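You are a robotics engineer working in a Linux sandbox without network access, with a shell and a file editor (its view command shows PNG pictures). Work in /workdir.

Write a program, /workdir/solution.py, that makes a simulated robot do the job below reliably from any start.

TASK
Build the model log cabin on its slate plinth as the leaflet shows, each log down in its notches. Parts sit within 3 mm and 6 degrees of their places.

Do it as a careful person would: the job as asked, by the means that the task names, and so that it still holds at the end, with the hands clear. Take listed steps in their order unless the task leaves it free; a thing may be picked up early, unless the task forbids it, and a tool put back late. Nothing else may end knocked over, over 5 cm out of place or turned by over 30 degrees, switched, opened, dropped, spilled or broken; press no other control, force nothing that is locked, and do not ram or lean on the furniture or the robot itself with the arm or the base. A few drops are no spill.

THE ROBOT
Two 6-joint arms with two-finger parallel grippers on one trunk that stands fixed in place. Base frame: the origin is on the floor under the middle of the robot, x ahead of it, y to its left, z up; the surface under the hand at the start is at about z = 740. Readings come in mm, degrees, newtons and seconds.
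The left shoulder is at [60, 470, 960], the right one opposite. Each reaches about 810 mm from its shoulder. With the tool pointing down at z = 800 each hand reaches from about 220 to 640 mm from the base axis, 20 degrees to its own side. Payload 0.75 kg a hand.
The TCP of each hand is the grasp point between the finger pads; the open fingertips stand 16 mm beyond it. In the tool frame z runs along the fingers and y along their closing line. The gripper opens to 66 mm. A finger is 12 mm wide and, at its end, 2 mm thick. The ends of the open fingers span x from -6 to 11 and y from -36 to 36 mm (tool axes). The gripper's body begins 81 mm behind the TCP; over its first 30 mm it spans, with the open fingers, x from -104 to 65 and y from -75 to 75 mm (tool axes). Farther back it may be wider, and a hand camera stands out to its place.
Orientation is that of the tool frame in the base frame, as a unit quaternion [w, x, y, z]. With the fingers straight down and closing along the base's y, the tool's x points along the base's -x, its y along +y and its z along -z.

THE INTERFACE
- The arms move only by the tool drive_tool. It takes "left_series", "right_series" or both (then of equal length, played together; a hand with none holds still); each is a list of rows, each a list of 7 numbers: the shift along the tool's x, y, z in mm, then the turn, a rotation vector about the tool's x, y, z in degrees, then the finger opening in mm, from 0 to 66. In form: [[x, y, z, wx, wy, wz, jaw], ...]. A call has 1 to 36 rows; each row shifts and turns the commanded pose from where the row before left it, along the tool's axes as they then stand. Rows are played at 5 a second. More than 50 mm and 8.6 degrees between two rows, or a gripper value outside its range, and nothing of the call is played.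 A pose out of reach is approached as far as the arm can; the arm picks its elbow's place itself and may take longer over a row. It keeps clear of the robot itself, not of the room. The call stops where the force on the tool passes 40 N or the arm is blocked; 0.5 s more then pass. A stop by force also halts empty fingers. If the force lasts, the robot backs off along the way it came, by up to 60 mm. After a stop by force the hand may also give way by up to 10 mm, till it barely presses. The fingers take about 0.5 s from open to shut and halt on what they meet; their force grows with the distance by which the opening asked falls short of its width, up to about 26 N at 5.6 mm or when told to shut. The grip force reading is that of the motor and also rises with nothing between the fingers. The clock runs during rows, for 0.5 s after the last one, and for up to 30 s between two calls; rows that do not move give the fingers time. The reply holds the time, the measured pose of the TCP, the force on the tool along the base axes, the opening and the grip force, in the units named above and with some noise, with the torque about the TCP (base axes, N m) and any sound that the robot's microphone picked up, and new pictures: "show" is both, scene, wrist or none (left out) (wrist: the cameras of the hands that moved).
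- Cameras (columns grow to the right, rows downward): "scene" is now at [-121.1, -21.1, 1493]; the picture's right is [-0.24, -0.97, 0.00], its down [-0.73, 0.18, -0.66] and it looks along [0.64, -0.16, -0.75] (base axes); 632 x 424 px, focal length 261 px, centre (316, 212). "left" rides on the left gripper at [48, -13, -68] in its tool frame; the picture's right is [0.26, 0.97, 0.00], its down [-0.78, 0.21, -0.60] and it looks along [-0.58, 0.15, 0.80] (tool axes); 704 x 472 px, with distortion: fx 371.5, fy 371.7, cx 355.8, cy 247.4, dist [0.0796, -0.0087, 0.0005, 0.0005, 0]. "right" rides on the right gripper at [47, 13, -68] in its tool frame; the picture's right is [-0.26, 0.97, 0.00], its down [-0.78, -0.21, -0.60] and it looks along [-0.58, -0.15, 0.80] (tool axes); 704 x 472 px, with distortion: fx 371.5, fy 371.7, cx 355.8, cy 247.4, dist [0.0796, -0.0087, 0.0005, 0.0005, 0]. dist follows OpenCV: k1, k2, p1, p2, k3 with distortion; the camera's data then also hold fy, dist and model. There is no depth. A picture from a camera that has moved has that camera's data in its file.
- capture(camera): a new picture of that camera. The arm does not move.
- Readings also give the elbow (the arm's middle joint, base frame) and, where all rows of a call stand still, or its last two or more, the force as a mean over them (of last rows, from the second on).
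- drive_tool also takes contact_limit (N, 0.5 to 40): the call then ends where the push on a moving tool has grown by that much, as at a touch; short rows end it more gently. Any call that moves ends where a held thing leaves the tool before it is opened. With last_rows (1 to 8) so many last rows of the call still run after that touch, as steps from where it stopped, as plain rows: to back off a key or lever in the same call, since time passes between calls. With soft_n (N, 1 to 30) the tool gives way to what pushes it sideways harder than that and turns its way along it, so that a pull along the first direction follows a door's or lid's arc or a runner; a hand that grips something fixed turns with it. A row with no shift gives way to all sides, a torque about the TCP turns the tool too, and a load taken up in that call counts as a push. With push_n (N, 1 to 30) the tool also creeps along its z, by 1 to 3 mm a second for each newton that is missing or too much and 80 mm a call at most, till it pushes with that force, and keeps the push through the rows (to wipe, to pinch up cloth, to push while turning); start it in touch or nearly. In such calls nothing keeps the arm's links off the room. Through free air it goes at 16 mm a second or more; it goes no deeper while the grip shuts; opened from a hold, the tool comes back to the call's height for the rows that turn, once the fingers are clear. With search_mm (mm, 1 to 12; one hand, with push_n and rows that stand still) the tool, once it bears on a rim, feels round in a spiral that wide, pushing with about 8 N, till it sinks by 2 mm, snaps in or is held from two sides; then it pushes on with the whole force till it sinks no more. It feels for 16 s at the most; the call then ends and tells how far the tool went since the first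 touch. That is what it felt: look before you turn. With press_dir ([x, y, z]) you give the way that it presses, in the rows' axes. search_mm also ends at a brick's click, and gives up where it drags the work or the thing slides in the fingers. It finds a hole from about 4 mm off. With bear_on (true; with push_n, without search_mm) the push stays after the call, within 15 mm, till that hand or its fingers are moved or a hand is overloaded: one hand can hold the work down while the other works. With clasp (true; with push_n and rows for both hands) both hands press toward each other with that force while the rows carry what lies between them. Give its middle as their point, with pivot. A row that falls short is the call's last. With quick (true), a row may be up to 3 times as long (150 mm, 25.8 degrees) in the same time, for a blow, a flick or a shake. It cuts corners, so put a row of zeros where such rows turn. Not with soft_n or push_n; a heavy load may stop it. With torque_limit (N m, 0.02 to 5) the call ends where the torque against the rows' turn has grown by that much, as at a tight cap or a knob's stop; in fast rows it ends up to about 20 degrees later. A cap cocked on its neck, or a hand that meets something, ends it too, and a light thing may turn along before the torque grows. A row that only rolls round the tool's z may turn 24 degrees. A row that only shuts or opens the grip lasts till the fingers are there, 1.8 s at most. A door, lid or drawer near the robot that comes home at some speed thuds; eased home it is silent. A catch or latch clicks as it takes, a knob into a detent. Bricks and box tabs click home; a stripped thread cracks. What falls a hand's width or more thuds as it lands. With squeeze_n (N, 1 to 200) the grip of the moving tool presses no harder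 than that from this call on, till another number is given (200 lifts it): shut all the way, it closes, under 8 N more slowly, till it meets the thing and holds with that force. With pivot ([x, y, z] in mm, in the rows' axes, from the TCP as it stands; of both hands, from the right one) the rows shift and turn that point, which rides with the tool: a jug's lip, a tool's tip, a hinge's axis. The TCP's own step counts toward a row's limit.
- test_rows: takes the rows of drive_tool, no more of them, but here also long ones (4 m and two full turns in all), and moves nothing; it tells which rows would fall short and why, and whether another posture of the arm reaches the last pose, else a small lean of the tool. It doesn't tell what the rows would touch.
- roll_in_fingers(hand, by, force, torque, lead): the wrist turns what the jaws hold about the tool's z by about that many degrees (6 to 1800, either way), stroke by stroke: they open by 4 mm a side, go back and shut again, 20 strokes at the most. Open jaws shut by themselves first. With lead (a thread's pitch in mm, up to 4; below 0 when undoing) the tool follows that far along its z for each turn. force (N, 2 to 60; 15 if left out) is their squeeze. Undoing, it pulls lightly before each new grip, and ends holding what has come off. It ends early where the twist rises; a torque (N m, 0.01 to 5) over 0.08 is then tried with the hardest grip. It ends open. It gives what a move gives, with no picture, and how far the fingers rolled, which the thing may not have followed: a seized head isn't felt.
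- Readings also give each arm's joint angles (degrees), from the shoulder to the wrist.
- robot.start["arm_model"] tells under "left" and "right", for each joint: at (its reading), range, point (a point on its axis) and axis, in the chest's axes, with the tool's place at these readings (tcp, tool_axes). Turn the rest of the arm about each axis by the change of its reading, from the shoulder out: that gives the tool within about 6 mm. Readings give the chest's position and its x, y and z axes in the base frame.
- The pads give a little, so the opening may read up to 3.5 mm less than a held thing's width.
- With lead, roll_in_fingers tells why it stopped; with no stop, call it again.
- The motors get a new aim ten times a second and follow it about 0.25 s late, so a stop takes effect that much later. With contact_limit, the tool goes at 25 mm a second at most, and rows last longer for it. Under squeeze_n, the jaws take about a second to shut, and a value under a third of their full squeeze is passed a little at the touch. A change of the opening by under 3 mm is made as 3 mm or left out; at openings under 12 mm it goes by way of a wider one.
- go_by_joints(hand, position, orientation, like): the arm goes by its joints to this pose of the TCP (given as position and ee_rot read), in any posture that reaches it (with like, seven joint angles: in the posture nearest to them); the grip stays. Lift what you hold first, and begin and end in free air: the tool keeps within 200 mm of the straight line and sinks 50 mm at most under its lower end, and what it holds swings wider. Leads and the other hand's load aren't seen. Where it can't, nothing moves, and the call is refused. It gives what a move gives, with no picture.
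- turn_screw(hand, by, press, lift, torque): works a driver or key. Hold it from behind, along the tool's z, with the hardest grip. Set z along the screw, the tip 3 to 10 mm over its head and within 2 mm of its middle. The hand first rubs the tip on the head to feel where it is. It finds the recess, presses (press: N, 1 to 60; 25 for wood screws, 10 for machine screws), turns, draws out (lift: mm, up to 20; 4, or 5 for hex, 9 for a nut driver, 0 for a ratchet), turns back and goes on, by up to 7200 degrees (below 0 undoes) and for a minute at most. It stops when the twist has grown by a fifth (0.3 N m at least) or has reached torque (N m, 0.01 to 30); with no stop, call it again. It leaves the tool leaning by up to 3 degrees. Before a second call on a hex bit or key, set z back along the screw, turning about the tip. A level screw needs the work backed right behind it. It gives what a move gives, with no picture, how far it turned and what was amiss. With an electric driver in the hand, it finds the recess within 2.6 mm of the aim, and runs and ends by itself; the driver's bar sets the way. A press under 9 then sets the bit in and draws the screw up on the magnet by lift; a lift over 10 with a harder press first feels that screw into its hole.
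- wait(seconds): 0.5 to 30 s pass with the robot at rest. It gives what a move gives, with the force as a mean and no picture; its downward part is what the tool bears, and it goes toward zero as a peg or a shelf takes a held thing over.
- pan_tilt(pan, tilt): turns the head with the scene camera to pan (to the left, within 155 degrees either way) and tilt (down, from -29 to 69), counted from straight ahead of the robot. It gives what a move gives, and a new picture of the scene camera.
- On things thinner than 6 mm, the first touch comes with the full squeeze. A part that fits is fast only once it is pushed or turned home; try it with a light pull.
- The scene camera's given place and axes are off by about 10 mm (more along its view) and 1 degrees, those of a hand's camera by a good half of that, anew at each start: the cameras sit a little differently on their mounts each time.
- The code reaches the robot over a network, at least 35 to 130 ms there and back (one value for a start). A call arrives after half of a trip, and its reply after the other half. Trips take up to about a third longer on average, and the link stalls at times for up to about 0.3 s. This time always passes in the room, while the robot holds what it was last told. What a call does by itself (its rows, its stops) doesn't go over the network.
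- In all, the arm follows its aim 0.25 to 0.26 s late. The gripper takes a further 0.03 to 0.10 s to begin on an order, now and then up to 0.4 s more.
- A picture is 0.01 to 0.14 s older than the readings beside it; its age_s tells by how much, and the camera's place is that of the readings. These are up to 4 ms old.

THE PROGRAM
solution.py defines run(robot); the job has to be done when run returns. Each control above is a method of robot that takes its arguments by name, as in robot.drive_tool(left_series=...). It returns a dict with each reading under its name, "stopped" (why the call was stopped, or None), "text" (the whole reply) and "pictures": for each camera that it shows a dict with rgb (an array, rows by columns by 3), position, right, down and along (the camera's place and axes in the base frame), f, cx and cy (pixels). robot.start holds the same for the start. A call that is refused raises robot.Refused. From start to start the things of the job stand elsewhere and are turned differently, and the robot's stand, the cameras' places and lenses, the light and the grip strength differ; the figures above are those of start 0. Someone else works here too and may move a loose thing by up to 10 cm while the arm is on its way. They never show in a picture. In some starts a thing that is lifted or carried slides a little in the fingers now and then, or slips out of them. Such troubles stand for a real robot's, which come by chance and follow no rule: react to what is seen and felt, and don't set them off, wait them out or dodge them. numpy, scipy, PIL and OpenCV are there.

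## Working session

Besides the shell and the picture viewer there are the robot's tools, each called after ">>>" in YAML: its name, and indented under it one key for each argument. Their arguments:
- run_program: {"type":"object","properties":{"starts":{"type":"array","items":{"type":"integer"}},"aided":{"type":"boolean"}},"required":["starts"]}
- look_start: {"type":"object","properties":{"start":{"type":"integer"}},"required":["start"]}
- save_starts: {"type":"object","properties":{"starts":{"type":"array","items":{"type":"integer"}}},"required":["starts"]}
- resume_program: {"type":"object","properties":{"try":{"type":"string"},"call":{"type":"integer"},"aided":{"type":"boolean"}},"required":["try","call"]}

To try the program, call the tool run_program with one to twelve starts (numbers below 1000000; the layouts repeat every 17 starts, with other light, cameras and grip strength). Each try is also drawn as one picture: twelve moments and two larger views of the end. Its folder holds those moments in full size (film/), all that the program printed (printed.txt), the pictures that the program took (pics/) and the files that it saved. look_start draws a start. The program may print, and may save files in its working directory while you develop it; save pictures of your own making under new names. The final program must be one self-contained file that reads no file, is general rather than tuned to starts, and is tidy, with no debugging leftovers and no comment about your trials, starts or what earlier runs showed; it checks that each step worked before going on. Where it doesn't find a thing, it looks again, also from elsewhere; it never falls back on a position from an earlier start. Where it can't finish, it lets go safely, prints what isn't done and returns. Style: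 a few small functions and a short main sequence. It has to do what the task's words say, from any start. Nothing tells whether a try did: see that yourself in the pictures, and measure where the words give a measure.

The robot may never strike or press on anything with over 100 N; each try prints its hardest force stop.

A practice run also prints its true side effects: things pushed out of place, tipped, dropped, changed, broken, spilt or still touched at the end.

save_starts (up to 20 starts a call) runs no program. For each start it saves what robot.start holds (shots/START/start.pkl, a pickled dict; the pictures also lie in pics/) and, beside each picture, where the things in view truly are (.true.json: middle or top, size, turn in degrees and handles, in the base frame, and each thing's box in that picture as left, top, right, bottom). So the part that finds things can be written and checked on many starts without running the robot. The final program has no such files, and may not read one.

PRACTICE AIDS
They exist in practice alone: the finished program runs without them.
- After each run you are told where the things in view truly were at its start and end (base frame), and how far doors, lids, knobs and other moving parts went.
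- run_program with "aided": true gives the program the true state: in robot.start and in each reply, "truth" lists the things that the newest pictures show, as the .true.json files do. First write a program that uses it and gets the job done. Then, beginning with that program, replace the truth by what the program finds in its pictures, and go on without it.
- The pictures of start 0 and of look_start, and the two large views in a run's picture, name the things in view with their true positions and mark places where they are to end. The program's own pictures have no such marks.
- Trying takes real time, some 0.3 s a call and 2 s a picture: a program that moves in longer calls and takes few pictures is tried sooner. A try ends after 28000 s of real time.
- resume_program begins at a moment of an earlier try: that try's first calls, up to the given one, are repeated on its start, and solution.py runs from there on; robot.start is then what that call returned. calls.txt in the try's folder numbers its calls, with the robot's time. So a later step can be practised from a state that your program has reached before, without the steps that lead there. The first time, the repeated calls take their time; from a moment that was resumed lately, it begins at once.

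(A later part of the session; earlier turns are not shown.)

```bash
cd /workdir/src && cat a_geometry.py b_parts.py c_arm.py
```

```text
"""Builds the model log cabin from the parts on the table, guided by the hand cameras. Units: mm and degrees."""
import itertools
from collections import namedtuple
from contextlib import suppress
from functools import cache, cached_property, reduce

import cv2
import numpy as np
from numpy.linalg import inv, norm
from scipy.linalg import block_diag
from scipy.spatial import ConvexHull
from scipy.spatial.distance import cdist
from scipy.spatial.transform import Rotation

X, Y, Z = np.eye(3)


class Failed(Exception):
    """A step did not work."""


# ---------------------------------------------------------------- geometry

def unit(v):
    return v / np.maximum(norm(v, axis=-1, keepdims=True), 1e-9)


def rot(v):
    return Rotation.from_rotvec(np.radians(v).reshape(-1, 3)).as_matrix().reshape(np.shape(v) + (3,))


def pose(p=(0, 0, 0), R=np.eye(3)):
    T = np.zeros(np.broadcast_shapes(np.shape(p)[:-1], R.shape[:-2]) + (4, 4))
    T[..., :3, :3], T[..., :3, 3], T[..., 3, 3] = R, p, 1
    return T


def turn(v):
    return pose(R=rot(v))


def apply(T, p):
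    return np.asarray(p) @ np.swapaxes(T[..., :3, :3], -1, -2) + (T[..., None, :3, 3] if np.ndim(p) > 1 else T[..., :3, 3])


def nudge(T, d):
    """T shifted by d[:3] and turned by d[3:6] about its own origin."""
    return pose(T[..., :3, 3] + d[..., :3], rot(d[..., 3:6]) @ T[..., :3, :3])


def offset(A, B):
    """The nudge that takes B to A."""
    R = A[..., :3, :3] @ np.swapaxes(B[..., :3, :3], -1, -2)
    return np.concatenate([A[..., :3, 3] - B[..., :3, 3], Rotation.from_matrix(R).as_rotvec(degrees=True)], -1)


def meet(eye, rays, height):
    """Where rays from the eye come down to a height."""
    return eye + rays * ((height - eye[2]) / np.minimum(rays[..., 2], -1e-3))[..., None]


# ---------------------------------------------------------------- the kit

TABLE = 740.
FLOORS = TABLE + np.array([0, 9.3, 16.2])  # the table, the trays and the slate
WOOD, LOG, SLATE, WHITE, PAPER, GREY, PALE, RED, GREEN, GOLD, BLUE, BLACK, MASK = range(13)
# For each paint: log(red / green), log(green / blue), the spread of these, and its usual brightness.
PAINT = np.array([[.22, .32, .07, 150], [.48, .33, .09, 130], [-.05, .03, .05, 105], [.02, .03, .05, 200],
                  [.02, .01, .05, 210], [-.02, -.04, .05, 100], [-.02, -.02, .05, 130], [.72, .17, .13, 90],
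                  [-.3, .25, .1, 85], [.2, 1., .3, 140], [-.4, -.55, .25, 80], [.02, .03, .15, 35],
                  [.02, .03, .15, 35]], np.float32)
PAD = np.array([3.3, 0, 9.])  # where a part sits between the fingers, in the tool frame


class Shape:
    """A union of painted convex pieces, each given by its corners."""

    def __init__(self, pieces):
        self.pieces = [(paint, ConvexHull(corners)) for paint, corners in pieces]
        self.paints = np.array([paint for paint, _ in pieces])
        self.corners = np.vstack([corners for _, corners in pieces])
        self.low, self.high = self.corners.min(0), self.corners.max(0)
        self.size = norm(self.high - self.low)
        self.faces = [h.equations[np.unique(h.equations.round(3) + 0., axis=0, return_index=True)[1]]
                      for _, h in self.pieces]
        self.starts = np.cumsum([0] + [len(f) for f in self.faces[:-1]])
        self.planes = np.vstack(self.faces).astype(np.float32)

    def distances(self, p):
        """How far the points lie outside each piece."""
        return np.maximum.reduceat(p @ self.planes[:, :3].T + self.planes[:, 3], self.starts, 1)

    def paint_at(self, p):
        d = self.distances(p)
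        return np.where(d.min(1) < 1e-3, self.paints[d.argmin(1)], -1)

    @cached_property
    def edges(self):
        """Points along the edges that can show, and the edges' directions there."""
        points, ways = [], []
        for (_, hull), faces in zip(self.pieces, self.faces):
            on = np.abs(hull.points @ faces[:, :3].T + faces[:, 3]) < 1e-3
            for i, j in zip(*np.nonzero(np.triu(on.T.astype(int) @ on, 1) > 1)):
                a, b = max(itertools.combinations(hull.points[on[:, i] & on[:, j]], 2), key=lambda e: norm(e[0] - e[1]))
                n = int(min(norm(b - a) / 2 + .4, 12 + norm(b - a) / 8))
                points += [a + (b - a) * (s + .5) / n for s in range(n)]
                ways += [unit(b - a)] * n
        points, ways = np.array(points), np.array(ways)
        side = .2 * unit(np.cross(ways, [.31, .57, .76]))
        ring = np.array([self.paint_at(points + np.cos(t) * side + np.sin(t) * np.cross(ways, side))
                         for t in np.arange(24) * np.pi / 12])
        air = (ring < 0).sum(0)
        shows = (air > 0) & ((air != 12) | (np.where(ring < 0, 99, ring).min(0) != ring.max(0)))
        return points[shows], ways[shows]

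    @cached_property
    def skin(self):
        """Points spread over the surface in random order, with their normals and paints."""
        rng = np.random.default_rng(0)
        corners = np.vstack([h.points[h.simplices] for _, h in self.pieces])
        normals = np.vstack([h.equations[:, :3] for _, h in self.pieces])
        paints = np.concatenate([[paint] * len(h.simplices) for paint, h in self.pieces])
        area = norm(np.cross(corners[:, 1] - corners[:, 0], corners[:, 2] - corners[:, 0]), axis=1)
        share = area / np.sqrt(np.bincount(paints, area)[paints]) * (paints != MASK)
        k = rng.choice(len(area), 4000, p=share / share.sum())
        points = np.einsum('nk,nkc->nc', rng.dirichlet([.7] * 3, len(k)), corners[k])
        bare = np.flatnonzero(self.paint_at(points + .3 * normals[k]) < 0)[:600]
        return points[bare], normals[k[bare]], paints[k[bare]]

    def cast(self, T, rays):
        """Depth, paint and normal of the first surface on each ray; T is the pose in the camera's frame."""
        normals = (self.planes[:, :3] @ T[:3, :3].T).astype(np.float32)
        slope = rays.astype(np.float32) @ normals.T + np.float32(1e-12)
        t = (normals @ T[:3, 3] - self.planes[:, 3]).astype(np.float32) / slope
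        front = np.where(slope < 0, t, -np.inf)
        enter = np.maximum.reduceat(front, self.starts, 1)
        leave = np.minimum.reduceat(np.where(slope < 0, np.inf, t), self.starts, 1)
        enter[(enter > leave) | (enter < 0)] = np.inf
        depth = enter.min(1)
        return depth, self.paints[enter.argmin(1)], normals[(front == depth[:, None]).argmax(1)]


class Kind(Shape):
    """A sort of thing: how many there are, the paint it is spotted by, the ways it can rest and the turns that leave it
    looking the same, how it can be gripped, and how deep it goes into its seat."""

    def __init__(self, name, count, paint, pieces, rests=(), alike=(), grips=(), entry=0):
        super().__init__(pieces)
        self.name, self.count, self.paint, self.grips, self.entry = name, count, paint, grips, entry
        self.rests, self.alike = rot([0 * Z, *rests]), turn([0 * Z, *alike])
        if grips:
            tools, self.widths, self.costs = map(np.array, zip(*grips))
            self.tools = self.alike[:, None] @ tools


def grips(points, width, leans, about=(0, 0, 0), cost=0.):
    """Tool pose in a part's frame, width and cost of grips from above that close along y, lean about that line and are
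    then turned by about."""
    return [(pose(point, rot(about) @ rot(lean * Y) @ rot(spin * Z) @ rot(180 * Y)) @ pose(-PAD), width, cost)
            for point in points for lean in leans for spin in (0, 180)]


def box(x, y, z):
    return np.array(list(itertools.product(*[v if np.ndim(v) else (-v, v) for v in (x, y, z)])), float)


def lathe(radii, heights):
    return np.array([(r * np.cos(t), r * np.sin(t), z) for r, z in np.broadcast(radii, heights)
                     for t in np.arange(12) * np.pi / 6])


def frame(paint, outer, inner, z, at=(0, 0, 0)):
    walls = box(outer[0], (inner[1], outer[1]), z), box((inner[0], outer[0]), inner[1], z)
    return [(paint, wall * [s, s, 1] + at) for wall in walls for s in (1, -1)]


def between_notches(half, notch):
    return (-half, -notch - 10.6), (10.6 - notch, notch - 10.6), (notch + 10.6, half)


def log(half, notch, at=(0, 0, 0)):
    ribs = [np.vstack([box(x, 8.85, [s * 5.]), box(x, 4.5, [s * 9.35])])
            for x in between_notches(half, notch) for s in (1, -1)]
    return [(LOG, piece + at) for piece in [np.vstack([box(half, 9.85, 4), box(half, 8.85, 5)]), *ribs]]


def log_kind(name, count, half, notch):
    holds = [grip for x in (0, notch - 21, 21 - notch) for roll in (0, 45, 90, 135) for lean in range(-30, 31, 15)
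             for grip in grips([rot(roll * X) @ (x, 0, abs(lean) / 10)], 19.7, [lean], roll * X, 3 * (x != 0) + (lean / 25) ** 2)]
    return Kind(name, count, LOG, log(half, notch), [45 * X, 90 * X, 135 * X], [180 * X, 180 * Y, 180 * Z], holds, 4.4)


def gable():
    feet = [box(x, 9.65, (0, 4.3)) for x in between_notches(62.5, 40.15)]
    side = np.vstack([box([10.8], 9.65, (4.3, 44.7)), box([62.5], 9.65, (4.3, 13.5))])
    return [(LOG, piece) for piece in [box(10.8, 9.65, (4.3, 28.9)), side, side * [-1, 1, 1], *feet]]


def roof():
    side = np.vstack([box(90.2, [0], (43.9, 47.9)), box(90.2, [70.2], [4.3]), box(90.2, [68.5], [0])])
    return [(GREY, side), (GREY, side * [1, -1, 1]), (RED, box((-90, 31.8), 5.7, (43.9, 62.8))),
            (PALE, box(11.5, 11.5, (38, 50)) + 52 * X), *frame(PALE, (16.1, 16.1), (11.5, 11.5), (38, 60.8), 52 * X)]


def flagpole():
    bands = (WHITE, 0, 92.1), (GOLD, 92.1, 103.7), (BLUE, 103.7, 116.3), (WHITE, 116.3, 124)
    ball = np.radians(range(-75, 76, 30))
    return [(paint, lathe(4.15, z)) for paint, *z in bands] + [(GOLD, lathe(4.9 * np.cos(ball), 126.9 + 4.9 * np.sin(ball)))]


def plinth():
    return [(SLATE, box(120, (-107.2, 82.6), (3.5, 16.2))), *log(80, 58, (0, 40.15, SILL)), *log(80, 58, (0, -40.15, SILL)),
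            (WHITE, lathe(11.2, (16.2, 34.8)) + SOCKET), (BLACK, lathe(4.4, (34, 34.82)) + SOCKET),
            *frame(WHITE, (21.5, 7.7), (17.5, 3.5), (16.2, 26.6), SLOT), (WHITE, box(21.4, (-80.6, -66.4), (16.2, 21.6)))]


def finger(side, gap=0):
    def section(z, back, strut):
        middle, half, face = 3.61 - .077 * (16 - z), 4.8 + .282 * (16 - z), .1 * (15 - z)
        return box((middle + strut * half, middle + strut * (half - 9.6)), (face, back), [z])
    struts = [(BLACK, np.vstack([section(z, back, s) for z, back in ((15.64, 2.1), (-29.85, 21.75), (-42, 26.2))]))
              for s in (1, -1)]
    knuckle = np.vstack([box((-x, x), (2, 28), [z]) for x, z in ((21, -36), (30, -46), (34, -55), (34, -66), (28, -82))])
    return [(paint, (piece + gap / 2 * Y) * [1, side, 1]) for paint, piece in [*struts, (MASK, knuckle)]]


# The plinth's frame lies on the table under the middle of the cabin; the door faces -y.
SILL, COURSE, SOCKET, SLOT = 16.65, 9.95, np.array([-97.1, -84.4, 0]), np.array([0, -58.7, 0])
PLINTH = Kind('plinth', 1, SLATE, plinth())
LEAFLET = Kind('leaflet', 1, PAPER, [(PAPER, np.vstack([box((0, 3), 210, [0]), box((148, 151), 210, [259])])),
                                     (MASK, np.vstack([box((3, 178), 210, [0]), box([151], 210, [259])]))])
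LONG = log_kind('long log', 7, 80, 58)
SHORT = log_kind('short log', 6, 62.5, 40.15)
LOGS = LONG, SHORT
GABLE = Kind('gable', 2, LOG, gable(), [90 * X], [180 * Z], entry=4.4,
             grips=grips([19 * Z], 19.3, range(-30, 31, 15)) + grips([14.5 * Z], 28.9, [0], 90 * X, cost=3)
             + grips([(32, 0, 17), (-32, 0, 17)], 19.3, range(0, 360, 30), cost=3))
ROOF = Kind('roof', 1, RED, roof(), entry=5, grips=grips([(2, 0, 56)], 11.4, range(-30, 31, 15)))
DOOR = Kind('door', 1, GREEN, [(GREEN, box(16.7, 2.86, (0, 57.5))), (WHITE, box(9.3, 2.9, (35, 51)))], [90 * X], [180 * Z],
            entry=9.3, grips=grips([48 * Z], 33.4, range(-60, 61, 10), 90 * Z) + grips([(0, 4.5, 40)], 33.4, [90], 90 * Z, 3)
            + grips([50 * Z], 5.7, range(-60, 61, 20)) + grips([10 * Z], 5.7, range(90, 271, 30), cost=2))
CHIMNEY = Kind('chimney', 1, RED, [(RED, box(10.9, 10.9, (0, 43.5))), (WHITE, box(13, 13, (43.5, 47)))], [87 * X],
               [a * Z for a in (90, 180, 270)], entry=10.5,
               grips=grips([44 * Z], 26, range(-90, 91, 15)) + grips([12 * Z], 21.8, range(60, 301, 30), cost=2))
FLAGPOLE = Kind('flagpole', 1, BLUE, flagpole(), [90 * X], [a * Z for a in range(20, 360, 20)], entry=17.5,
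                grips=grips([108 * Z], 8.2, range(0, 121, 15)) + grips([70 * Z], 8.2, range(30, 121, 15)))
STANDS = {DOOR: Kind('door holder', 0, WOOD, frame(MASK, (22.8, 8.7), (19, 5), (0, 10.2))),
          FLAGPOLE: Kind('pole holder', 0, WOOD, frame(MASK, (14, 14), (5, 5), (0, 19.5)))}
KINDS = [PLINTH, LEAFLET, ROOF, CHIMNEY, DOOR, FLAGPOLE, GABLE, LONG, SHORT]
FINGERS = {side: Shape(finger(side)) for side in (1, -1)}
PALM = Shape([(BLACK, box(38, 75, (-112, -81))), (BLACK, box((-104, 65), 32, (-230, -81)))])


Step = namedtuple('Step', 'kind seat bearers')


def leaflet_steps():
    """The parts in the leaflet's order, each with its pose in the plinth's frame and the steps that it rests on."""
    steps, eaves = [], SILL + 6 * COURSE + .8
    for course in range(1, 7):
        z, below = SILL + course * COURSE, range(len(steps))[-2:]
        steps += [Step(SHORT, pose((58 * s, 0, z), rot(90 * Z)), below) if course % 2
                  else Step(LONG, pose((0, 40.15 * s, z)), below) for s in (1, -1)]
    return steps + [Step(DOOR, pose(SLOT + 17.6 * Z), ()),
                    *(Step(GABLE, pose((x, 0, eaves), rot(90 * Z)), (10, 11)) for x in (58, -58)),
                    Step(LONG, pose((eaves + 33.65) * Z), (13, 14)), Step(ROOF, pose((eaves + 8.9) * Z), (13, 14, 15)),
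                    Step(CHIMNEY, pose((52, 0, eaves + 59)), (16,)), Step(FLAGPOLE, pose(SOCKET + 17.3 * Z), ())]


STEPS = leaflet_steps()


# ---------------------------------------------------------------- the arms

LOWEST, HIGHEST = np.array([-170, -60, 18, -165, 12, -168]), np.array([170, 76, 160, 165, 120, 168])
SAG = np.array([0, 1.1, .2, 0, 0, 0])  # how far a joint hangs behind its aim
SLACK = np.array([.6, 1.3, .7, .3, .3, .3])  # how far a joint's aim must turn back before the joint follows
BODY = np.array([(x, y, -99, 23) for x in (-20, 20) for y in range(-58, 59, 29)]
                + [(50, -8, -76, 24), (50, 8, -76, 24), (-50, 0, -112, 35), (-78, 0, -108, 35), (-70, 0, -140, 35),
                   (0, 0, -135, 48), (0, 0, -170, 48), (0, 0, -205, 45)])


def hand_balls(gap):
    """Balls (x, y, z, radius) in the tool frame that cover the hand."""
    balls = []
    for back in (1.2, 4, 8, 13, 20, 29, 40, 54, 70, 86):
        radius, half = min(1.05 + .215 * back, 14), max(8.5, 5.5 + .282 * back)
        balls += [(2.6 - .04 * back + x * (half - .8 * radius), y * (gap / 2 + radius), 16 - back, radius)
                  for x in (-1, 0, 1) for y in (-1, 1)]
    return np.vstack([balls, BODY])


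def strain(q):
    """What a posture costs: more near full stretch or a straight wrist, infinite beyond the joints' ranges."""
    cost = (np.maximum(55 - q[..., 2], 0) / 15) ** 2 + (np.maximum(30 - q[..., 4], 0) / 15) ** 2 + (q[..., 5] / 160) ** 6
    return np.where(((q > LOWEST) & (q < HIGHEST)).all(-1), cost, np.inf)


class Arm:
    """One arm. q holds the joint angles as read and aim as commanded; error is what the pictures have taught about
    the arm's base, the zeros of its joints and the camera's mount."""

    def __init__(self, robot, name):
        self.robot, self.name = robot, name
        model = robot.start['arm_model'][name]
        points = np.vstack([np.array(model['point'])[[1, 3, 5]], model['tcp']])
        self.shoulder = points[0] + robot.start['chest position']
        self.lengths = norm(np.diff(points, axis=0), axis=1)
        self.error, self.jaw = np.zeros(18), 66.
        self.load = self.grip = self.hold = None
        self.read(robot.start)
        self.aim = self.q
        self.mount = inv(self.pose) @ camera_pose(robot.start['pictures'][name])
        self.colours, self.balance = [], None
        self.home = self.ik(pose((340, .68 * self.shoulder[1], 980), rot(180 * Y)))

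    def elbow_and_wrist(self, q):
        a = np.radians(q)[..., None]
        out = np.cos(a[..., 0, :]) * X + np.sin(a[..., 0, :]) * Y
        upper, fore = (np.sin(t) * out + np.cos(t) * Z for t in (a[..., 1, :], a[..., 1, :] + a[..., 2, :]))
        elbow = self.shoulder + self.lengths[0] * upper
        return elbow, elbow + self.lengths[1] * fore

    def fk(self, q):
        wrist = rot(q[..., 3:4] * X) @ rot(q[..., 4:5] * Y) @ rot(q[..., 5:] * X)
        R = rot(q[..., :1] * Z) @ rot((q[..., 1:2] + q[..., 2:3] - 90) * Y) @ wrist @ rot(90 * Y)
        return pose(self.elbow_and_wrist(q)[1] + self.lengths[2] * R[..., 2], R)

    def ik(self, T):
        upper, fore, hand = self.lengths
        w = T[..., :3, 3] - hand * T[..., :3, 2] - self.shoulder
        bend = np.arccos(np.clip(((w ** 2).sum(-1) - upper ** 2 - fore ** 2) / (2 * upper * fore), -1, 1))
        lean = np.arctan2(norm(w[..., :2], axis=-1), w[..., 2]) - np.arctan2(fore * np.sin(bend), upper + fore * np.cos(bend))
        q = np.degrees(np.stack([np.arctan2(w[..., 1], w[..., 0]), lean, bend], -1))
        R = rot((90 - q[..., 1:2] - q[..., 2:]) * Y) @ rot(-q[..., :1] * Z) @ T[..., :3, :3] @ rot(-90 * Y)
        wrist = [np.arctan2(R[..., 1, 0], -R[..., 2, 0]), np.arccos(np.clip(R[..., 0, 0], -1, 1)),
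                 np.arctan2(R[..., 0, 1], R[..., 0, 2])]
        return np.concatenate([q, np.degrees(np.stack(wrist, -1))], -1)

    def base(self, error):
        return nudge(pose(self.shoulder), error) @ pose(-self.shoulder)

    def camera(self, q, error):
        return self.base(error) @ self.fk(q + error[..., 6:12]) @ nudge(np.eye(4), error[..., 12:]) @ self.mount

    def tool(self, q):
        """Where the tool truly is at these readings."""
        return self.base(self.error) @ self.fk(q + self.error[6:12])

    def solve(self, T):
        """The readings at which the tool truly is at T."""
        return self.ik(inv(self.base(self.error)) @ T) - self.error[6:12]

    @property
    def eye(self):
        return nudge(np.eye(4), self.error[12:]) @ self.mount

    @property
    def pose(self):
        return self.tool(self.q)

    @property
    def at_home(self):
        return norm(self.q - self.home) < 6

    def balls(self, q, gap, loaded=False):
        """Centres, for each posture, and radii of balls that cover the hand, the forearm and maybe the load."""
        hand = hand_balls(gap)
        if loaded and self.load:
            hand = np.vstack([hand, np.c_[apply(self.hold, self.load.kind.skin[0][:150]), np.full(150, 2)]])
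        forearm = np.linspace(*self.elbow_and_wrist(q), 7, axis=-2)[..., 1:-1, :]
        return np.concatenate([apply(self.tool(q), hand[:, :3]), forearm], -2), np.r_[hand[:, 3], [40] * 5]

    def read(self, reply):
        facing = Rotation.from_quat(np.roll(reply[self.name + '_ee_rot'], -1)).as_matrix()
        self.q = self.ik(pose(reply[self.name + '_position'], facing))
        self.gap = reply[self.name + '_finger_gap']
        if self.load:
            self.load.T = self.pose @ self.hold

    def ramp(self, postures, stride=45):
        """Steps, each short enough for one row, from the first of these postures through the others."""
        path = []
        for a, b in itertools.pairwise(postures):
            T = self.fk(np.linspace(a, b, 11))
            shift, swing = 10 * norm(offset(T[1:], T[:-1]).reshape(-1, 2, 3), axis=2).max(0)
            path += list(np.linspace(a, b, 2 + int(max(shift, 5.5 * swing, 4 * np.abs(b - a).max()) / stride))[1:])

    def rows(self, path):
        T = self.fk(np.array([self.aim, *path]))
        steps = offset(inv(T[:-1]) @ T[1:], np.eye(4)).round(5)
        return {self.name + '_series': np.c_[steps, np.full(len(path), self.jaw)].tolist()}

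    def play(self, aims, stride=45):
        """Drives through these aims, and checks that nothing stopped the arm and that the load is still held."""
        path = self.ramp([self.aim, *aims], stride)
        for first in range(0, len(path), 36):
            leg = path[first:first + 36]
            reply = self.robot.drive_tool(**self.rows(leg))
            self.read(reply)
            self.aim = self.q - SAG if reply['stopped'] else leg[-1]
            if reply['stopped']: P('STOPPED', reply['text']) ##
            if self.load and self.gap < self.load.kind.widths[self.grip] / 3:
                self.load = None
                raise Failed(f'the {self.name} hand lost its part')
            if reply['stopped']:
                raise Failed(f'the {self.name} arm stopped: {reply["stopped"]}')

    def move(self, postures):
        """Goes through these postures, allowing for sag and friction."""
        path = self.ramp([self.q, *postures], 40)
        aims = path - SAG + SLACK / 2 * np.tanh(5 * np.diff([self.q, *path], axis=0))
        self.play([*aims, aims[-1]])

    def set_jaw(self, gap):
        self.jaw = float(np.clip(gap, 0, 66))
        self.play([self.aim] * 2)

    def resync(self):
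        """Makes sure that the robot's aim is the one reckoned here, which a stop leaves in doubt."""
        T = self.fk(self.aim)
        self.read(self.robot.go_by_joints(hand=self.name, position=T[:3, 3].tolist(),
                                          orientation=np.roll(Rotation.from_matrix(T[:3, :3]).as_quat(), 1).tolist()))

    def allows(self, postures):
        """Whether the robot would go through these postures without meeting itself."""
        path = self.ramp([self.aim, *postures])
        return not any('fall short' in key for key in self.robot.test_rows(**self.rows(path[::-len(path) // 30][::-1])))

    def to_go(self, goal, way, point):
        """How far a point of the tool has yet to go along the way, and the nudge that would bring it into line."""
        off = offset(goal @ pose(point), self.pose @ pose(point))
        return off[:3] @ way, off - np.r_[(off[:3] @ way) * way, 0, 0, 0]

    def take_up_slack(self, way):
        """Turns the aims of the big joints till each one that a move along the way needs has begun to follow."""
        onward = (self.solve(pose(way) @ self.pose) - self.q) * [1, 1, 1, 0, 0, 0]
        behind = np.sign(onward) * (np.abs(onward) > .06)
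        for _ in range(12):
            if not behind.any():
                break
            step, before = .2 * SLACK + np.maximum(behind * (self.q - SAG - self.aim), 0), self.q
            self.play([self.aim + step * behind])
            P('    slack', behind[:3], self.aim - self.q, self.pose[:3, 3]) ##
            behind *= behind * (self.q - before) < .4 * step

    def creep(self, step, off, point):
        """One short step that also makes up for a part of the nudge off. Friction holds the big joints back, so
        small errors are left to the wrist."""
        aim = self.tool(self.aim) @ pose(point)
        lever, axis = aim[:3, 3] - self.elbow_and_wrist(self.aim)[1], aim[:3, 2]
        spin = (off[3:] @ axis) * axis
        tilt = unit(off[3:] - spin) * max(norm(off[3:] - spin) - .6, 0)
        lean = .7 * np.degrees(np.cross(lever, off[:3])) / (lever @ lever)
        mend = .75 * off if norm(off[:3]) > 2.2 else .45 * np.r_[off[:3], spin + tilt + lean]
        self.play([self.solve(nudge(pose(step) @ aim, mend) @ pose(-point))], 8)
```

```bash
cd /workdir/src && cat d_pictures.py e_bench.py
```

```text
# ---------------------------------------------------------------- pictures

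TINTS = unit(np.exp(PAINT[:, [0, 0, 1]] * [1, 0, -1]))
STEADY = [.5, .5, .5, .15, .15, .15]  # how far a calibrated camera may be from where it is reckoned
ARM_DOUBT = [15, 15, 15, 1, 1, 1, .1, 3, 3, 3, 3, 3, .3, .3, .3, .4, .4, .3]
RANDOM = np.random.default_rng(0)


class Thing:
    """Something on the table, at pose T."""

    def __init__(self, kind, T):
        self.kind, self.T, self.error = kind, T, np.zeros(6)

    @property
    def middle(self):
        return apply(self.T, (self.kind.low + self.kind.high) / 2)

    def distance(self, points, far=60):
        """How far the points are from it; beyond far, only roughly."""
        p = apply(inv(self.T), points).astype(np.float32)
        d = reduce(np.maximum, np.moveaxis(np.maximum(self.kind.low - p, p - self.kind.high), -1, 0))
        d[d < far] = np.maximum(d[d < far], self.kind.distances(p[d < far]).min(1))
        return d

    def clearance(self, centres, radii):
        return (self.distance(centres, radii + 15) - radii).min(-1)


def camera_pose(picture):
    axes = np.array([picture['right'], picture['down'], picture['along']]).T
    return pose(picture['position'], Rotation.from_matrix(axes).as_matrix())


def hues(rgb, ceiling, paints):
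    """How far the hues of these colours are from those of the paints. A channel that is washed out, above the
    ceiling, may truly be brighter."""
    level = np.log(np.maximum(rgb, 0) + 4) - np.log(TINTS[paints])
    level += (rgb > ceiling) * np.minimum(level.max(-1, keepdims=True) - level, np.maximum(np.log(np.max(ceiling) / ceiling), .2))
    return level[..., :2] - level[..., 1:]


def white_balance(rgb):
    """Gains for red, green and blue that give the table, the trays, the logs and the slate their usual colours."""
    rgb, casts = rgb[rgb[..., 0] > 70], np.arange(-.3, .3, .005)
    hue = hues(rgb[rgb.max(1) < 245], 245, WOOD)
    counts = [np.histogram2d(*(hue - usual).T, casts)[0] for usual in ((0, 0), (-.065, -.072), (.23, -.005), (-.28, -.275))]
    score = sum(weight * np.log(cv2.GaussianBlur(n, (0, 0), 2) + len(hue) / 1e5) for weight, n in zip((2, 1, 1, 1), counts))
    tint = casts[np.array(np.unravel_index(score.argmax(), score.shape))] + .0025
    gains = np.exp([-tint[0], 0, tint[1]])
    wood = norm(hues(rgb * gains, 245 * gains, WOOD), axis=1) < .12
    return (gains * 122 / np.median(rgb[wood, 1])).astype(np.float32)


def cast(scene, rays):
    """Depth, paint and normal of what the rays meet first among (shape, pose in the camera's frame) pairs."""
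    depth, paint, normal = np.full(len(rays), 1e4), np.full(len(rays), WOOD), np.zeros((len(rays), 3))
    for shape, T in scene:
        corners = apply(T, shape.corners)
        flat = corners[:, :2] / np.maximum(corners[:, 2:], .1)
        k = np.flatnonzero(((rays[:, :2] > flat.min(0)) & (rays[:, :2] < flat.max(0))).all(1))
        if len(k) and corners[:, 2].max() > 5:
            d, m, n = shape.cast(T, rays[k])
            nearer = d < depth[k]
            depth[k[nearer]], paint[k[nearer]], normal[k[nearer]] = d[nearer], m[nearer], n[nearer]
    return depth, paint, normal


class View:
    """A hand camera's picture without its distortion and colour cast. error is how far the camera was from where it
    is reckoned, and by how many pixels outlines look swollen."""

    def __init__(self, picture, arm, other):
        self.arm, self.q, self.tool, self.load, self.error = arm, arm.q, arm.pose, arm.load, np.zeros(7)
        self.f, self.centre = np.array([picture['f'], picture['fy']]), np.array([picture['cx'], picture['cy']]) - .5
        self.size = picture['rgb'].shape[1::-1]
        K = np.c_[np.diag([*self.f, 0])[:, :2], [*self.centre, 1]]
        maps = cv2.initUndistortRectifyMap(K, np.array(picture['dist']), None, K, self.size, cv2.CV_32F)
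        self.rgb = cv2.remap(picture['rgb'] * arm.balance, *maps, cv2.INTER_CUBIC, borderMode=cv2.BORDER_REPLICATE)
        self.ceiling = (np.maximum(cv2.blur(picture['rgb'], (5, 5)).max((0, 1)), 225) - 12) * arm.balance
        inside = cv2.remap(np.ones(self.size[::-1], np.uint8), *maps, cv2.INTER_NEAREST)
        self.valid = cv2.erode(inside, np.ones((9, 9)), borderValue=0) > 0
        self.fingers, self.neighbour = ([Thing(FINGERS[s], a.pose @ pose(s * a.gap / 2 * Y)) for s in FINGERS]
                                        for a in (arm, other))
        self.neighbour.append(Thing(PALM, other.pose))

    @property
    def T(self):
        return nudge(self.arm.camera(self.q, self.arm.error), self.error)

    def rides(self, thing):
        return thing is self.load or thing in self.fingers

    def scene(self, things):
        """Shape and pose in the camera's frame for these things and for the hands."""
        into = inv(self.T), inv(self.tool @ self.arm.eye)
        return {t: (t.kind, into[self.rides(t)] @ t.T) for t in [*things, *self.fingers, *self.neighbour]}

    def pixels(self, p):
        return p[..., :2] / np.maximum(p[..., 2:], 1e-3) * self.f + self.centre

    def rays(self, uv):
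        return np.c_[(uv - self.centre) / self.f, np.ones(len(uv))]

    def at(self, image, uv):
        """Looks pixels up in an image that covers the picture at any scale."""
        k = np.clip((uv + .5) * (image.shape[1] / self.size[0]), 0, [image.shape[1] - 1, image.shape[0] - 1]).astype(int)
        return image[k[..., 1], k[..., 0]]

    @cached_property
    def likeness(self):
        """For each pixel, at half scale, the paints that it could show, as bits."""
        rgb = cv2.resize(cv2.GaussianBlur(self.rgb, (0, 0), .8), None, fx=.5, fy=.5, interpolation=cv2.INTER_AREA)
        off = norm(hues(rgb[..., None, :], self.ceiling, range(len(PAINT))), axis=-1) / PAINT[:, 2]
        cost = off ** 2 / 2 + 2 * np.log(PAINT[:, 2])
        light = rgb.max(2, keepdims=True) / PAINT[:, 3]
        like = (cost < cost[..., :BLACK].min(2, keepdims=True) + 1.5) & (off < 4) & (light > .25)
        like[..., [WHITE, PAPER]] &= light[..., [WHITE, PAPER]] > .6
        like[..., [SLATE, GREY]] &= light[..., [SLATE, GREY]] < 1.5
        like[..., PAPER] = cv2.morphologyEx(like[..., PAPER].astype(np.uint8), cv2.MORPH_CLOSE, np.ones((25, 25)))
        like[..., BLACK] = light[..., BLACK] < 2
        return like @ (1 << np.arange(len(PAINT)))

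    def outline(self, thing, scene):
        """Where the thing's edges should show: points in the camera's frame, outward normals in the picture, and the
        paints inside and outside."""
        shape, T = scene[thing]
        points, ways = apply(T, shape.edges[0]), shape.edges[1] @ T[:3, :3].T
        k = np.flatnonzero((points[:, 2] > 20) & (points[:, 2] < 520) & self.at(self.valid, self.pixels(points)))
        k = k[cast(scene.values() if len(k) else [], points[k] / points[k, 2:])[0] > points[k, 2] - .5]
        points, uv = points[k], self.pixels(points[k])
        along = self.pixels(points + ways[k]) - uv
        out = unit(along[:, ::-1] * [1, -1])
        probes = cast(scene.values() if len(k) else [], self.rays(np.vstack([uv + s * out for s in (-.3, .3, -2.5, 2.5)])))
        depth, paint, normal = (np.array(np.split(a, 4)) for a in probes)
        same = paint[0] == paint[1]
        level = (normal[[0, 0, 1]] * normal[[1, 2, 3]]).sum(2) > .8
        faint = same & (level[0] & (np.abs(depth[0] - depth[1]) < 4) | ~level[1] | ~level[2])
        good = (~faint & (paint[:2] == paint[2:]).all(0) & (paint != MASK).all(0)
                & (norm(along, axis=1) * points[:, 2] > .3 * self.f[0]))
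        flip = depth[1] < depth[0]
        out[flip] *= -1
        return points[good], out[good], *np.where(flip, paint[1::-1], paint[:2])[:, good]

    def edges(self, uv, out, inner, outer, reach):
        """The best edges between these paints along each normal: offsets in pixels and merits from 0 to 1."""
        steps = np.arange(-reach - 4, reach + 5.)
        line, across = uv[:, None] + steps[:, None] * out[:, None], out[:, None, ::-1] * [1, -1]
        rgb = sum(cv2.remap(self.rgb, (line + s * across).astype(np.float32), None, cv2.INTER_LINEAR,
                            borderMode=cv2.BORDER_REPLICATE) for s in (-1.3, 0, 1.3)) / 3
        tint = TINTS[inner] - TINTS[outer] * (TINTS[inner] * TINTS[outer]).sum(1, keepdims=True)
        by_hue = ((norm(tint, axis=1) > .08) & (inner != BLACK) & (outer != BLACK))[:, None]
        axis = np.where(by_hue, tint / np.maximum((tint ** 2).sum(1, keepdims=True), 1e-6), 3 ** -.5)
        signal = np.einsum('nsc,nc->ns', rgb, axis)
        inside, outside = (rgb[:, :-6] + rgb[:, 1:-5]) / 2, (rgb[:, 5:-1] + rgb[:, 6:]) / 2
        light = np.maximum(norm(inside, axis=2), norm(outside, axis=2) * ~by_hue)
        drop, contrast = signal[:, 2:-4] - signal[:, 4:-2], np.log(PAINT[inner, 3:] / PAINT[outer, 3:])
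        drop = np.where(by_hue, drop, np.where(np.abs(contrast) > .8, drop * np.sign(contrast), np.abs(drop)))
        strength = (np.maximum(drop, 0) / (light + 30) / np.where(by_hue, .25, .08)) ** 2
        like = [np.exp(-(hues(side, self.ceiling, m[:, None]) ** 2).sum(2) / (8 * PAINT[m, 2:3] ** 2))
                for side, m in ((inside, inner), (outside, outer))]
        left, middle, right = drop[:, :-2], drop[:, 1:-1], drop[:, 2:]
        peak = (middle > left) & (middle >= right)
        merit = (strength / (1 + strength) * like[0] * (.2 + .8 * like[1]))[:, 1:-1] * peak
        offsets = steps[4:-4] + peak * .5 * (left - right) / np.minimum(left - 2 * middle + right, -1e-6)
        best = np.argsort(-merit, axis=1)[:, :4]
        return np.take_along_axis(offsets, best, 1), np.take_along_axis(merit, best, 1)


class Sighting:
    """The edges found near a thing's outline in one view, and how the outline moves with each unknown."""

    def __init__(self, view, thing, scene, reach):
        points, out, inner, outer = view.outline(thing, scene)
        self.view, self.thing, self.clear = view, thing, inner != outer
        if self.clear.sum() < 4:
            return
        self.offsets, self.merits = view.edges(view.pixels(points), out, inner, outer, reach)
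        self.offsets -= view.error[6] * self.clear[:, None]
        camera = thing.T @ inv(scene[thing][1])
        slope = out * view.f / points[:, 2:]
        slope = np.c_[slope, -(slope * points[:, :2]).sum(1) / points[:, 2]] @ camera[:3, :3].T
        own, seen = (np.c_[slope, np.radians(np.cross(apply(camera, points) - T[:3, 3], slope))] for T in (thing.T, camera))
        self.slopes = {thing: own, view: np.c_[-seen * (not view.rides(thing)), self.clear]}

    def match(self, expected, width):
        """Blends the edges near the expected offsets; returns the offsets found and how sure each is."""
        weights = self.merits * np.exp(-(self.offsets - expected[:, None]) ** 2 / (2 * width ** 2))
        total = weights.sum(1)
        return (weights * self.offsets).sum(1) / (total + 1e-9), total / (total + .15)


def doubt(spread, axes=np.eye(3)):
    """The weight matrix for errors of this spread; the first six are shifts along and turns about these axes."""
    into = np.eye(len(spread))
    into[:6, :6] = np.kron(np.eye(2), axes)
    return into @ np.diag(np.power(spread, -2.)) @ into.T


def fit(views, things, unknowns, passes, only=None):
    """Corrects the unknowns (things, views or arms, each with its doubt) so that the things' outlines fall on edges in
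    the views. Each pass is a series of ever narrower search widths. Returns the share of each outline found."""
    ends = np.cumsum([len(u.error) for u in unknowns])
    columns = {u: np.arange(end - len(u.error), end) for u, end in zip(unknowns, ends)}
    for thing in things:
        thing.error = np.zeros(6)
    for widths in passes:
        sightings = sight(views, things, only or things, int(2.5 * widths[0] + 2))
        for s in sightings:
            used = [u for u in s.slopes if u in unknowns]
            s.columns = np.concatenate([np.zeros(0, int), *(columns[u] for u in used)])
            s.J = np.hstack([np.zeros((len(s.clear), 0)), *(s.slopes[u] for u in used)])
        step = solve_edges(sightings, block_diag(*unknowns.values()), np.concatenate([u.error for u in unknowns]), widths)
        for u in unknowns:
            u.error = u.error + step[columns[u]]
            if isinstance(u, Thing):
                u.T = nudge(u.T, step[columns[u]])
    found = {thing: [] for thing in things}
    for s in sightings:
        found[s.thing] += list(s.match(s.J @ step[s.columns], 1.5)[1][s.clear])
    return {thing: sum(sure) / max(len(sure), 20) for thing, sure in found.items()}


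def sight(views, things, wanted, reach):
    sightings = []
    for view in views:
        scene, arm = view.scene(things), view.arm
        sway = 100 * offset(arm.camera(view.q, arm.error + .01 * np.eye(18)), arm.camera(view.q, arm.error))
        for s in (Sighting(view, thing, scene, reach) for thing in wanted):
            if s.clear.sum() >= 4:
                s.slopes[arm] = s.slopes[view][:, :6] @ sway.T
                sightings.append(s)
    return sightings


def solve_edges(sightings, prior, errors, widths):
    step = np.zeros(len(errors))
    for width in np.repeat(widths, 4):
        H, pull = prior.copy(), -prior @ errors
        for s in sightings:
            found, sure = s.match(s.J @ step[s.columns], width)
            weighted = s.J.T * sure * np.where(s.clear, 1, .3 * (width < 3)) / (2 * width) ** 2
            H[np.ix_(s.columns, s.columns)] += weighted @ s.J
            pull[s.columns] += weighted @ found
        step = np.linalg.solve(H, pull)
    return step


def climb(score, poses, spreads):
    """Random search for the best-scoring pose: ever fewer of these poses are improved by ever smaller steps."""
    for k, spread in enumerate(spreads):
        best = poses[np.argsort(-score(poses))[:max(40 >> k, 3)]]
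        tries = np.tile(best, (10 + 90 // len(best), 1, 1))
        steps = RANDOM.normal(0, .85, (len(tries), 6)) ** 3 * spread
        steps[:, :3] = steps[:, :1] * tries[:, :3, 0] + steps[:, 1:2] * np.cross(Z, tries[:, :3, 0]) + steps[:, 2:3] * Z
        tries[len(best):] = nudge(tries, steps)[len(best):]
        poses = tries[score(tries).reshape(-1, len(best)).argmax(0) * len(best) + np.arange(len(best))]
    return poses[score(poses).argmax()]


def evidence(likeness, new, known):
    """1 where only the new paint suits a pixel, 0 where the known one does too, and -1 where the new one doesn't."""
    return np.where(likeness >> new & 1, ~likeness >> known & 1, -1)


class Canvas:
    """A view's colours, set against what the known things would show there."""

    def __init__(self, view, things):
        self.view, self.T, self.eye = view, view.T, view.T[:3, 3]
        grid = np.dstack(np.meshgrid(*(np.arange(.5, n, 4) for n in view.size)))
        self.rays, self.likeness = view.rays(grid.reshape(-1, 2)), view.at(view.likeness, grid)
        depth, paint, _ = cast(view.scene(things).values(), self.rays)
        self.depth, self.paint = depth.reshape(grid.shape[:2]) * view.at(view.valid, grid), paint.reshape(grid.shape[:2])

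    def cover(self, thing):
        """The cells in which a new thing would show, with its depth and paint there."""
        depth, paint, _ = cast([(thing.kind, inv(self.T) @ thing.T)], self.rays)
        nearer = depth < self.depth.ravel()
        return nearer.reshape(self.depth.shape), depth[nearer], paint[nearer]

    def add(self, thing):
        cells, depth, paint = self.cover(thing)
        self.depth[cells], self.paint[cells] = depth, paint

    def gain(self, thing):
        """For each paint, the number of cells that a new thing would account for, less those that speak against it."""
        cells, _, paint = self.cover(thing)
        return np.bincount(paint, evidence(self.likeness[cells], paint, self.paint[cells]), len(PAINT))

    def blobs(self, paint):
        """Patches of this paint over the work area that nothing known accounts for, each as rays in the base frame."""
        rays = self.rays @ self.T[:3, :3].T
        spots = meet(self.eye, rays, TABLE + 30)
        ahead = (rays[:, 2] < -.2) & (spots[:, 0] > 170) & (spots[:, 0] < 800) & (np.abs(spots[:, 1]) < 850)
        known = (self.paint == paint) | (self.paint == PAPER) | (self.depth < 110)
        free = (cv2.dilate(known.astype(np.uint8), np.ones((3, 3))) == 0) & ahead.reshape(known.shape)
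        free &= evidence(self.likeness, paint, self.paint) > 0
        count, labels = cv2.connectedComponents(free.astype(np.uint8), connectivity=4)
        return [rays[labels.ravel() == k] for k in 1 + np.argsort(-np.bincount(labels.ravel(), minlength=count)[1:])[:8]]

    def prospect(self, place):
        """How well the surroundings of a place show."""
        p = apply(inv(self.T), place + np.vstack([lathe(20, [0]), lathe(60, [0])]))
        return np.mean((self.view.at(self.depth, self.view.pixels(p)) > np.abs(p[:, 2] - 30)) * 100 / norm(p, axis=1))

    def votes(self, kind, poses):
        """A quick stand-in for gain, for many poses of a kind at once."""
        points, normals, paints = (a[:120] for a in kind.skin)
        T = (inv(self.T) @ poses).astype(np.float32)
        p = apply(T, points)
        uv = self.view.pixels(p)
        facing = np.maximum(-(unit(p) * (normals @ np.swapaxes(T[:, :3, :3], 1, 2))).sum(2), 0)
        facing *= ((p[..., 2] > 10) & (p[..., 2] < self.view.at(self.depth, uv) + 6)) / np.maximum(p[..., 2] / 300, 1) ** 2
        return (facing * evidence(self.view.at(self.view.likeness, uv), paints, self.view.at(self.paint, uv))).sum(1)


# ---------------------------------------------------------------- the bench: what is known, and moving about in it

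ROOM = [Thing(Shape([(WOOD, box(2000, 2000, (0, TABLE)))]), np.eye(4)),
        Thing(Shape([(MASK, box((-400, 152), 800, (0, 835))),
                     *((MASK, lathe(r, (835, z)) + (60, y, 0)) for y in (470, -470) for r, z in ((104, 846), (66, 915)))]), np.eye(4))]
KEEP_OFF = Thing(Shape([(MASK, box((-400, 178), 800, (0, 828))),  # where the robot lets no hand go, by its readings
                        *((MASK, lathe(113, (0, 865)) + (60, y, 0)) for y in (470, -470))]), np.eye(4))
UNSEEN = Thing(Shape([(MASK, box(2000, 2000, (0, 880))), (MASK, box((560, 2000), 2000, (0, 1030)))]), np.eye(4))
SITE = Shape([(MASK, box(120, (-107, 83), (0, 185)))])  # the room that the finished cabin takes
GAZES = [(lean, rot(rot(way * Z) @ (lean * X)) @ rot(spin * Z) @ rot(180 * Y)) for spin in range(0, 360, 30)
         for lean, way in [(0, 0), *itertools.product((20, 40, 60, 80), range(0, 360, 30))]]


class Bench:
    """The two arms and the things known to be on the table; built maps the steps done to their parts, and troubles tells
    for each trouble how many steps were done by then."""

    def __init__(self, robot):
        self.robot, self.arms = robot, [Arm(robot, 'right'), Arm(robot, 'left')]
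        self.things, self.built, self.room, self.troubles = [], {}, [*ROOM, UNSEEN], []

    def other(self, arm):
        return self.arms[arm is self.arms[0]]

    def all(self, kind):
        return [thing for thing in self.things if thing.kind is kind]

    @property
    def plinth(self):
        return self.all(PLINTH)[0]

    @property
    def cabin(self):
        return [self.plinth, *self.built.values()]

    @property
    def loose(self):
        return [thing for thing in self.things if thing.kind.grips and thing not in self.built.values()]

    @property
    def setbacks(self):
        return self.troubles.count(len(self.built))

    def seat(self, step):
        return self.plinth.T @ STEPS[step].seat

    def gaps(self, arm, q, jaw, loaded=False, things=None):
        """For each posture, how far the arm stays from each thing."""
        hand, balls = hand_balls(jaw), arm.balls(q, jaw, loaded)
        gaps = [thing.clearance(*balls) for thing in (things or self.things) + self.room if thing is not arm.load]
        return np.stack([*gaps, KEEP_OFF.clearance(apply(arm.fk(q), hand[:, :3]), hand[:, 3])], -1)

    def leeway(self, arm, q):
        """For each posture, how far the arm and its load stay from each thing and from the other arm."""
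        other = self.other(arm)
        aside = between(*arm.balls(q, arm.gap, True), *other.balls(other.q, other.gap, True))
        return np.concatenate([self.gaps(arm, q, max(arm.gap, arm.jaw), True), aside[..., None]], -1)

    def route(self, arm, goal):
        """Postures that lead to the goal with room to spare: as low as may be, or else by some detour."""
        up, ends, tried = np.array([0, -1, 0, 0, 1, 0]), np.array([arm.q, goal]), []
        detours = [np.linspace(*ends, 3) + RANDOM.uniform(0, 20, (3, 1)) * up + RANDOM.normal(0, [[5], [15], [5]], (3, 6))
                   for _ in range(60)]
        need = np.minimum(14, self.leeway(arm, ends).min(0) - 1)
        for way in [ends + rise * up for rise in (0, 5, 10, 16, 24, 34)] + detours:
            way = [*np.clip(way, LOWEST - 4, HIGHEST + 4), goal]
            tried.append((self.leeway(arm, arm.ramp([arm.q, *way], 18)).min(0), way))
            if (tried[-1][0] > need).all():
                break
        leeway, way = max(tried, key=lambda t: min(t[0] - need))
        if len(tried) > 6 or leeway.min() < 8: P('  route', arm.name, len(tried), 'leeway %.1f need %.1f short %.1f' % (leeway.min(), need.min(), max(need - leeway))) ##
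        if (leeway < np.minimum(need - 2, 2)).any():
            raise Failed(f'there is no clear way for the {arm.name} arm')
        return way

    def travel(self, arm, goal):
        """Moves an arm to a posture; the other one goes home first if it is in the way."""
        other = self.other(arm)
        near = between(*arm.balls(np.linspace(arm.q, goal, 8), 66), *other.balls(other.q, 66)).min() < 90
        if near and not other.load and not other.at_home:
            other.move(self.route(other, other.home))
        arm.move(self.route(arm, goal))

    def go_home(self):
        for arm in self.arms:
            if not arm.at_home:
                self.travel(arm, arm.home)

    def snap(self, arm):
        picture = self.robot.capture(camera=arm.name)['pictures'][arm.name]
        if len(arm.colours) < 6:
            arm.colours.append(cv2.blur(picture['rgb'].astype(np.float32), (5, 5))[::5, ::5])
            arm.balance = white_balance(np.vstack(arm.colours))
        note(self) ##
        return View(picture, arm, self.other(arm))

    def viewpoint(self, arm, target, distance, side):
        """The cost and posture of the best look at the target points from that far, as nearly as may be from that side."""
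        leans, turns = map(np.array, zip(*GAZES))
        sight_line, other, points = arm.eye[:3, :3] @ unit(np.array([0, -.27, 1])), self.other(arm), np.atleast_2d(target)
        tools = pose(points.mean(0) - turns @ (arm.eye[:3, 3] + distance * sight_line), turns)
        q, (x, y, z) = arm.solve(tools), apply(inv(tools @ arm.eye), points).T
        hidden = (np.abs(y) > .6 * z) | (np.abs(x) > np.where(y < -.1 * z, .9 * z, .33 * z + .4 * y))
        cost = (strain(q) / 2 + (leans / 35) ** 2 + np.abs(q - arm.q).max(1) / 300 + distance / 40 + 4 * bool(arm.load)
                + 25 * (1 + turns @ sight_line @ unit(side)) + 20 * hidden.mean(0))
        k = np.argsort(cost)[:120]
        cost[k] += 100 * (self.gaps(arm, q[k], 66, True).min(1) < 16)
        cost[k] += 100 * bool(other.load) * (between(*arm.balls(q[k], 66), *other.balls(other.q, 66, True)) < 50)
        return cost[k].min(), q[k[cost[k].argmin()]]

    def look(self, target, distances, sides, arms=None):
        """A list with one view of the target, from the best of these distances and sides; empty if no arm gets there."""
        options = itertools.product(arms or self.arms, np.atleast_1d(distances), np.atleast_2d(sides))
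        (cost, q), arm = min(((self.viewpoint(arm, target, *rest), arm) for arm, *rest in options), key=lambda o: o[0][0])
        if cost > 100:
            return []
        arm.jaw = arm.jaw if arm.load else 66.
        self.travel(arm, q)
        return [self.snap(arm)]


def between(centres, radii, other_centres, other_radii):
    """The least distance between two sets of balls; the first may be a stack of sets."""
    d = cdist(centres.reshape(-1, 3), other_centres) - other_radii
    return (d.min(1).reshape(centres.shape[:-1]) - radii).min(-1)


def side(bearing, slant=22):
    return rot(bearing * Z) @ rot(slant * Y) @ Z
```

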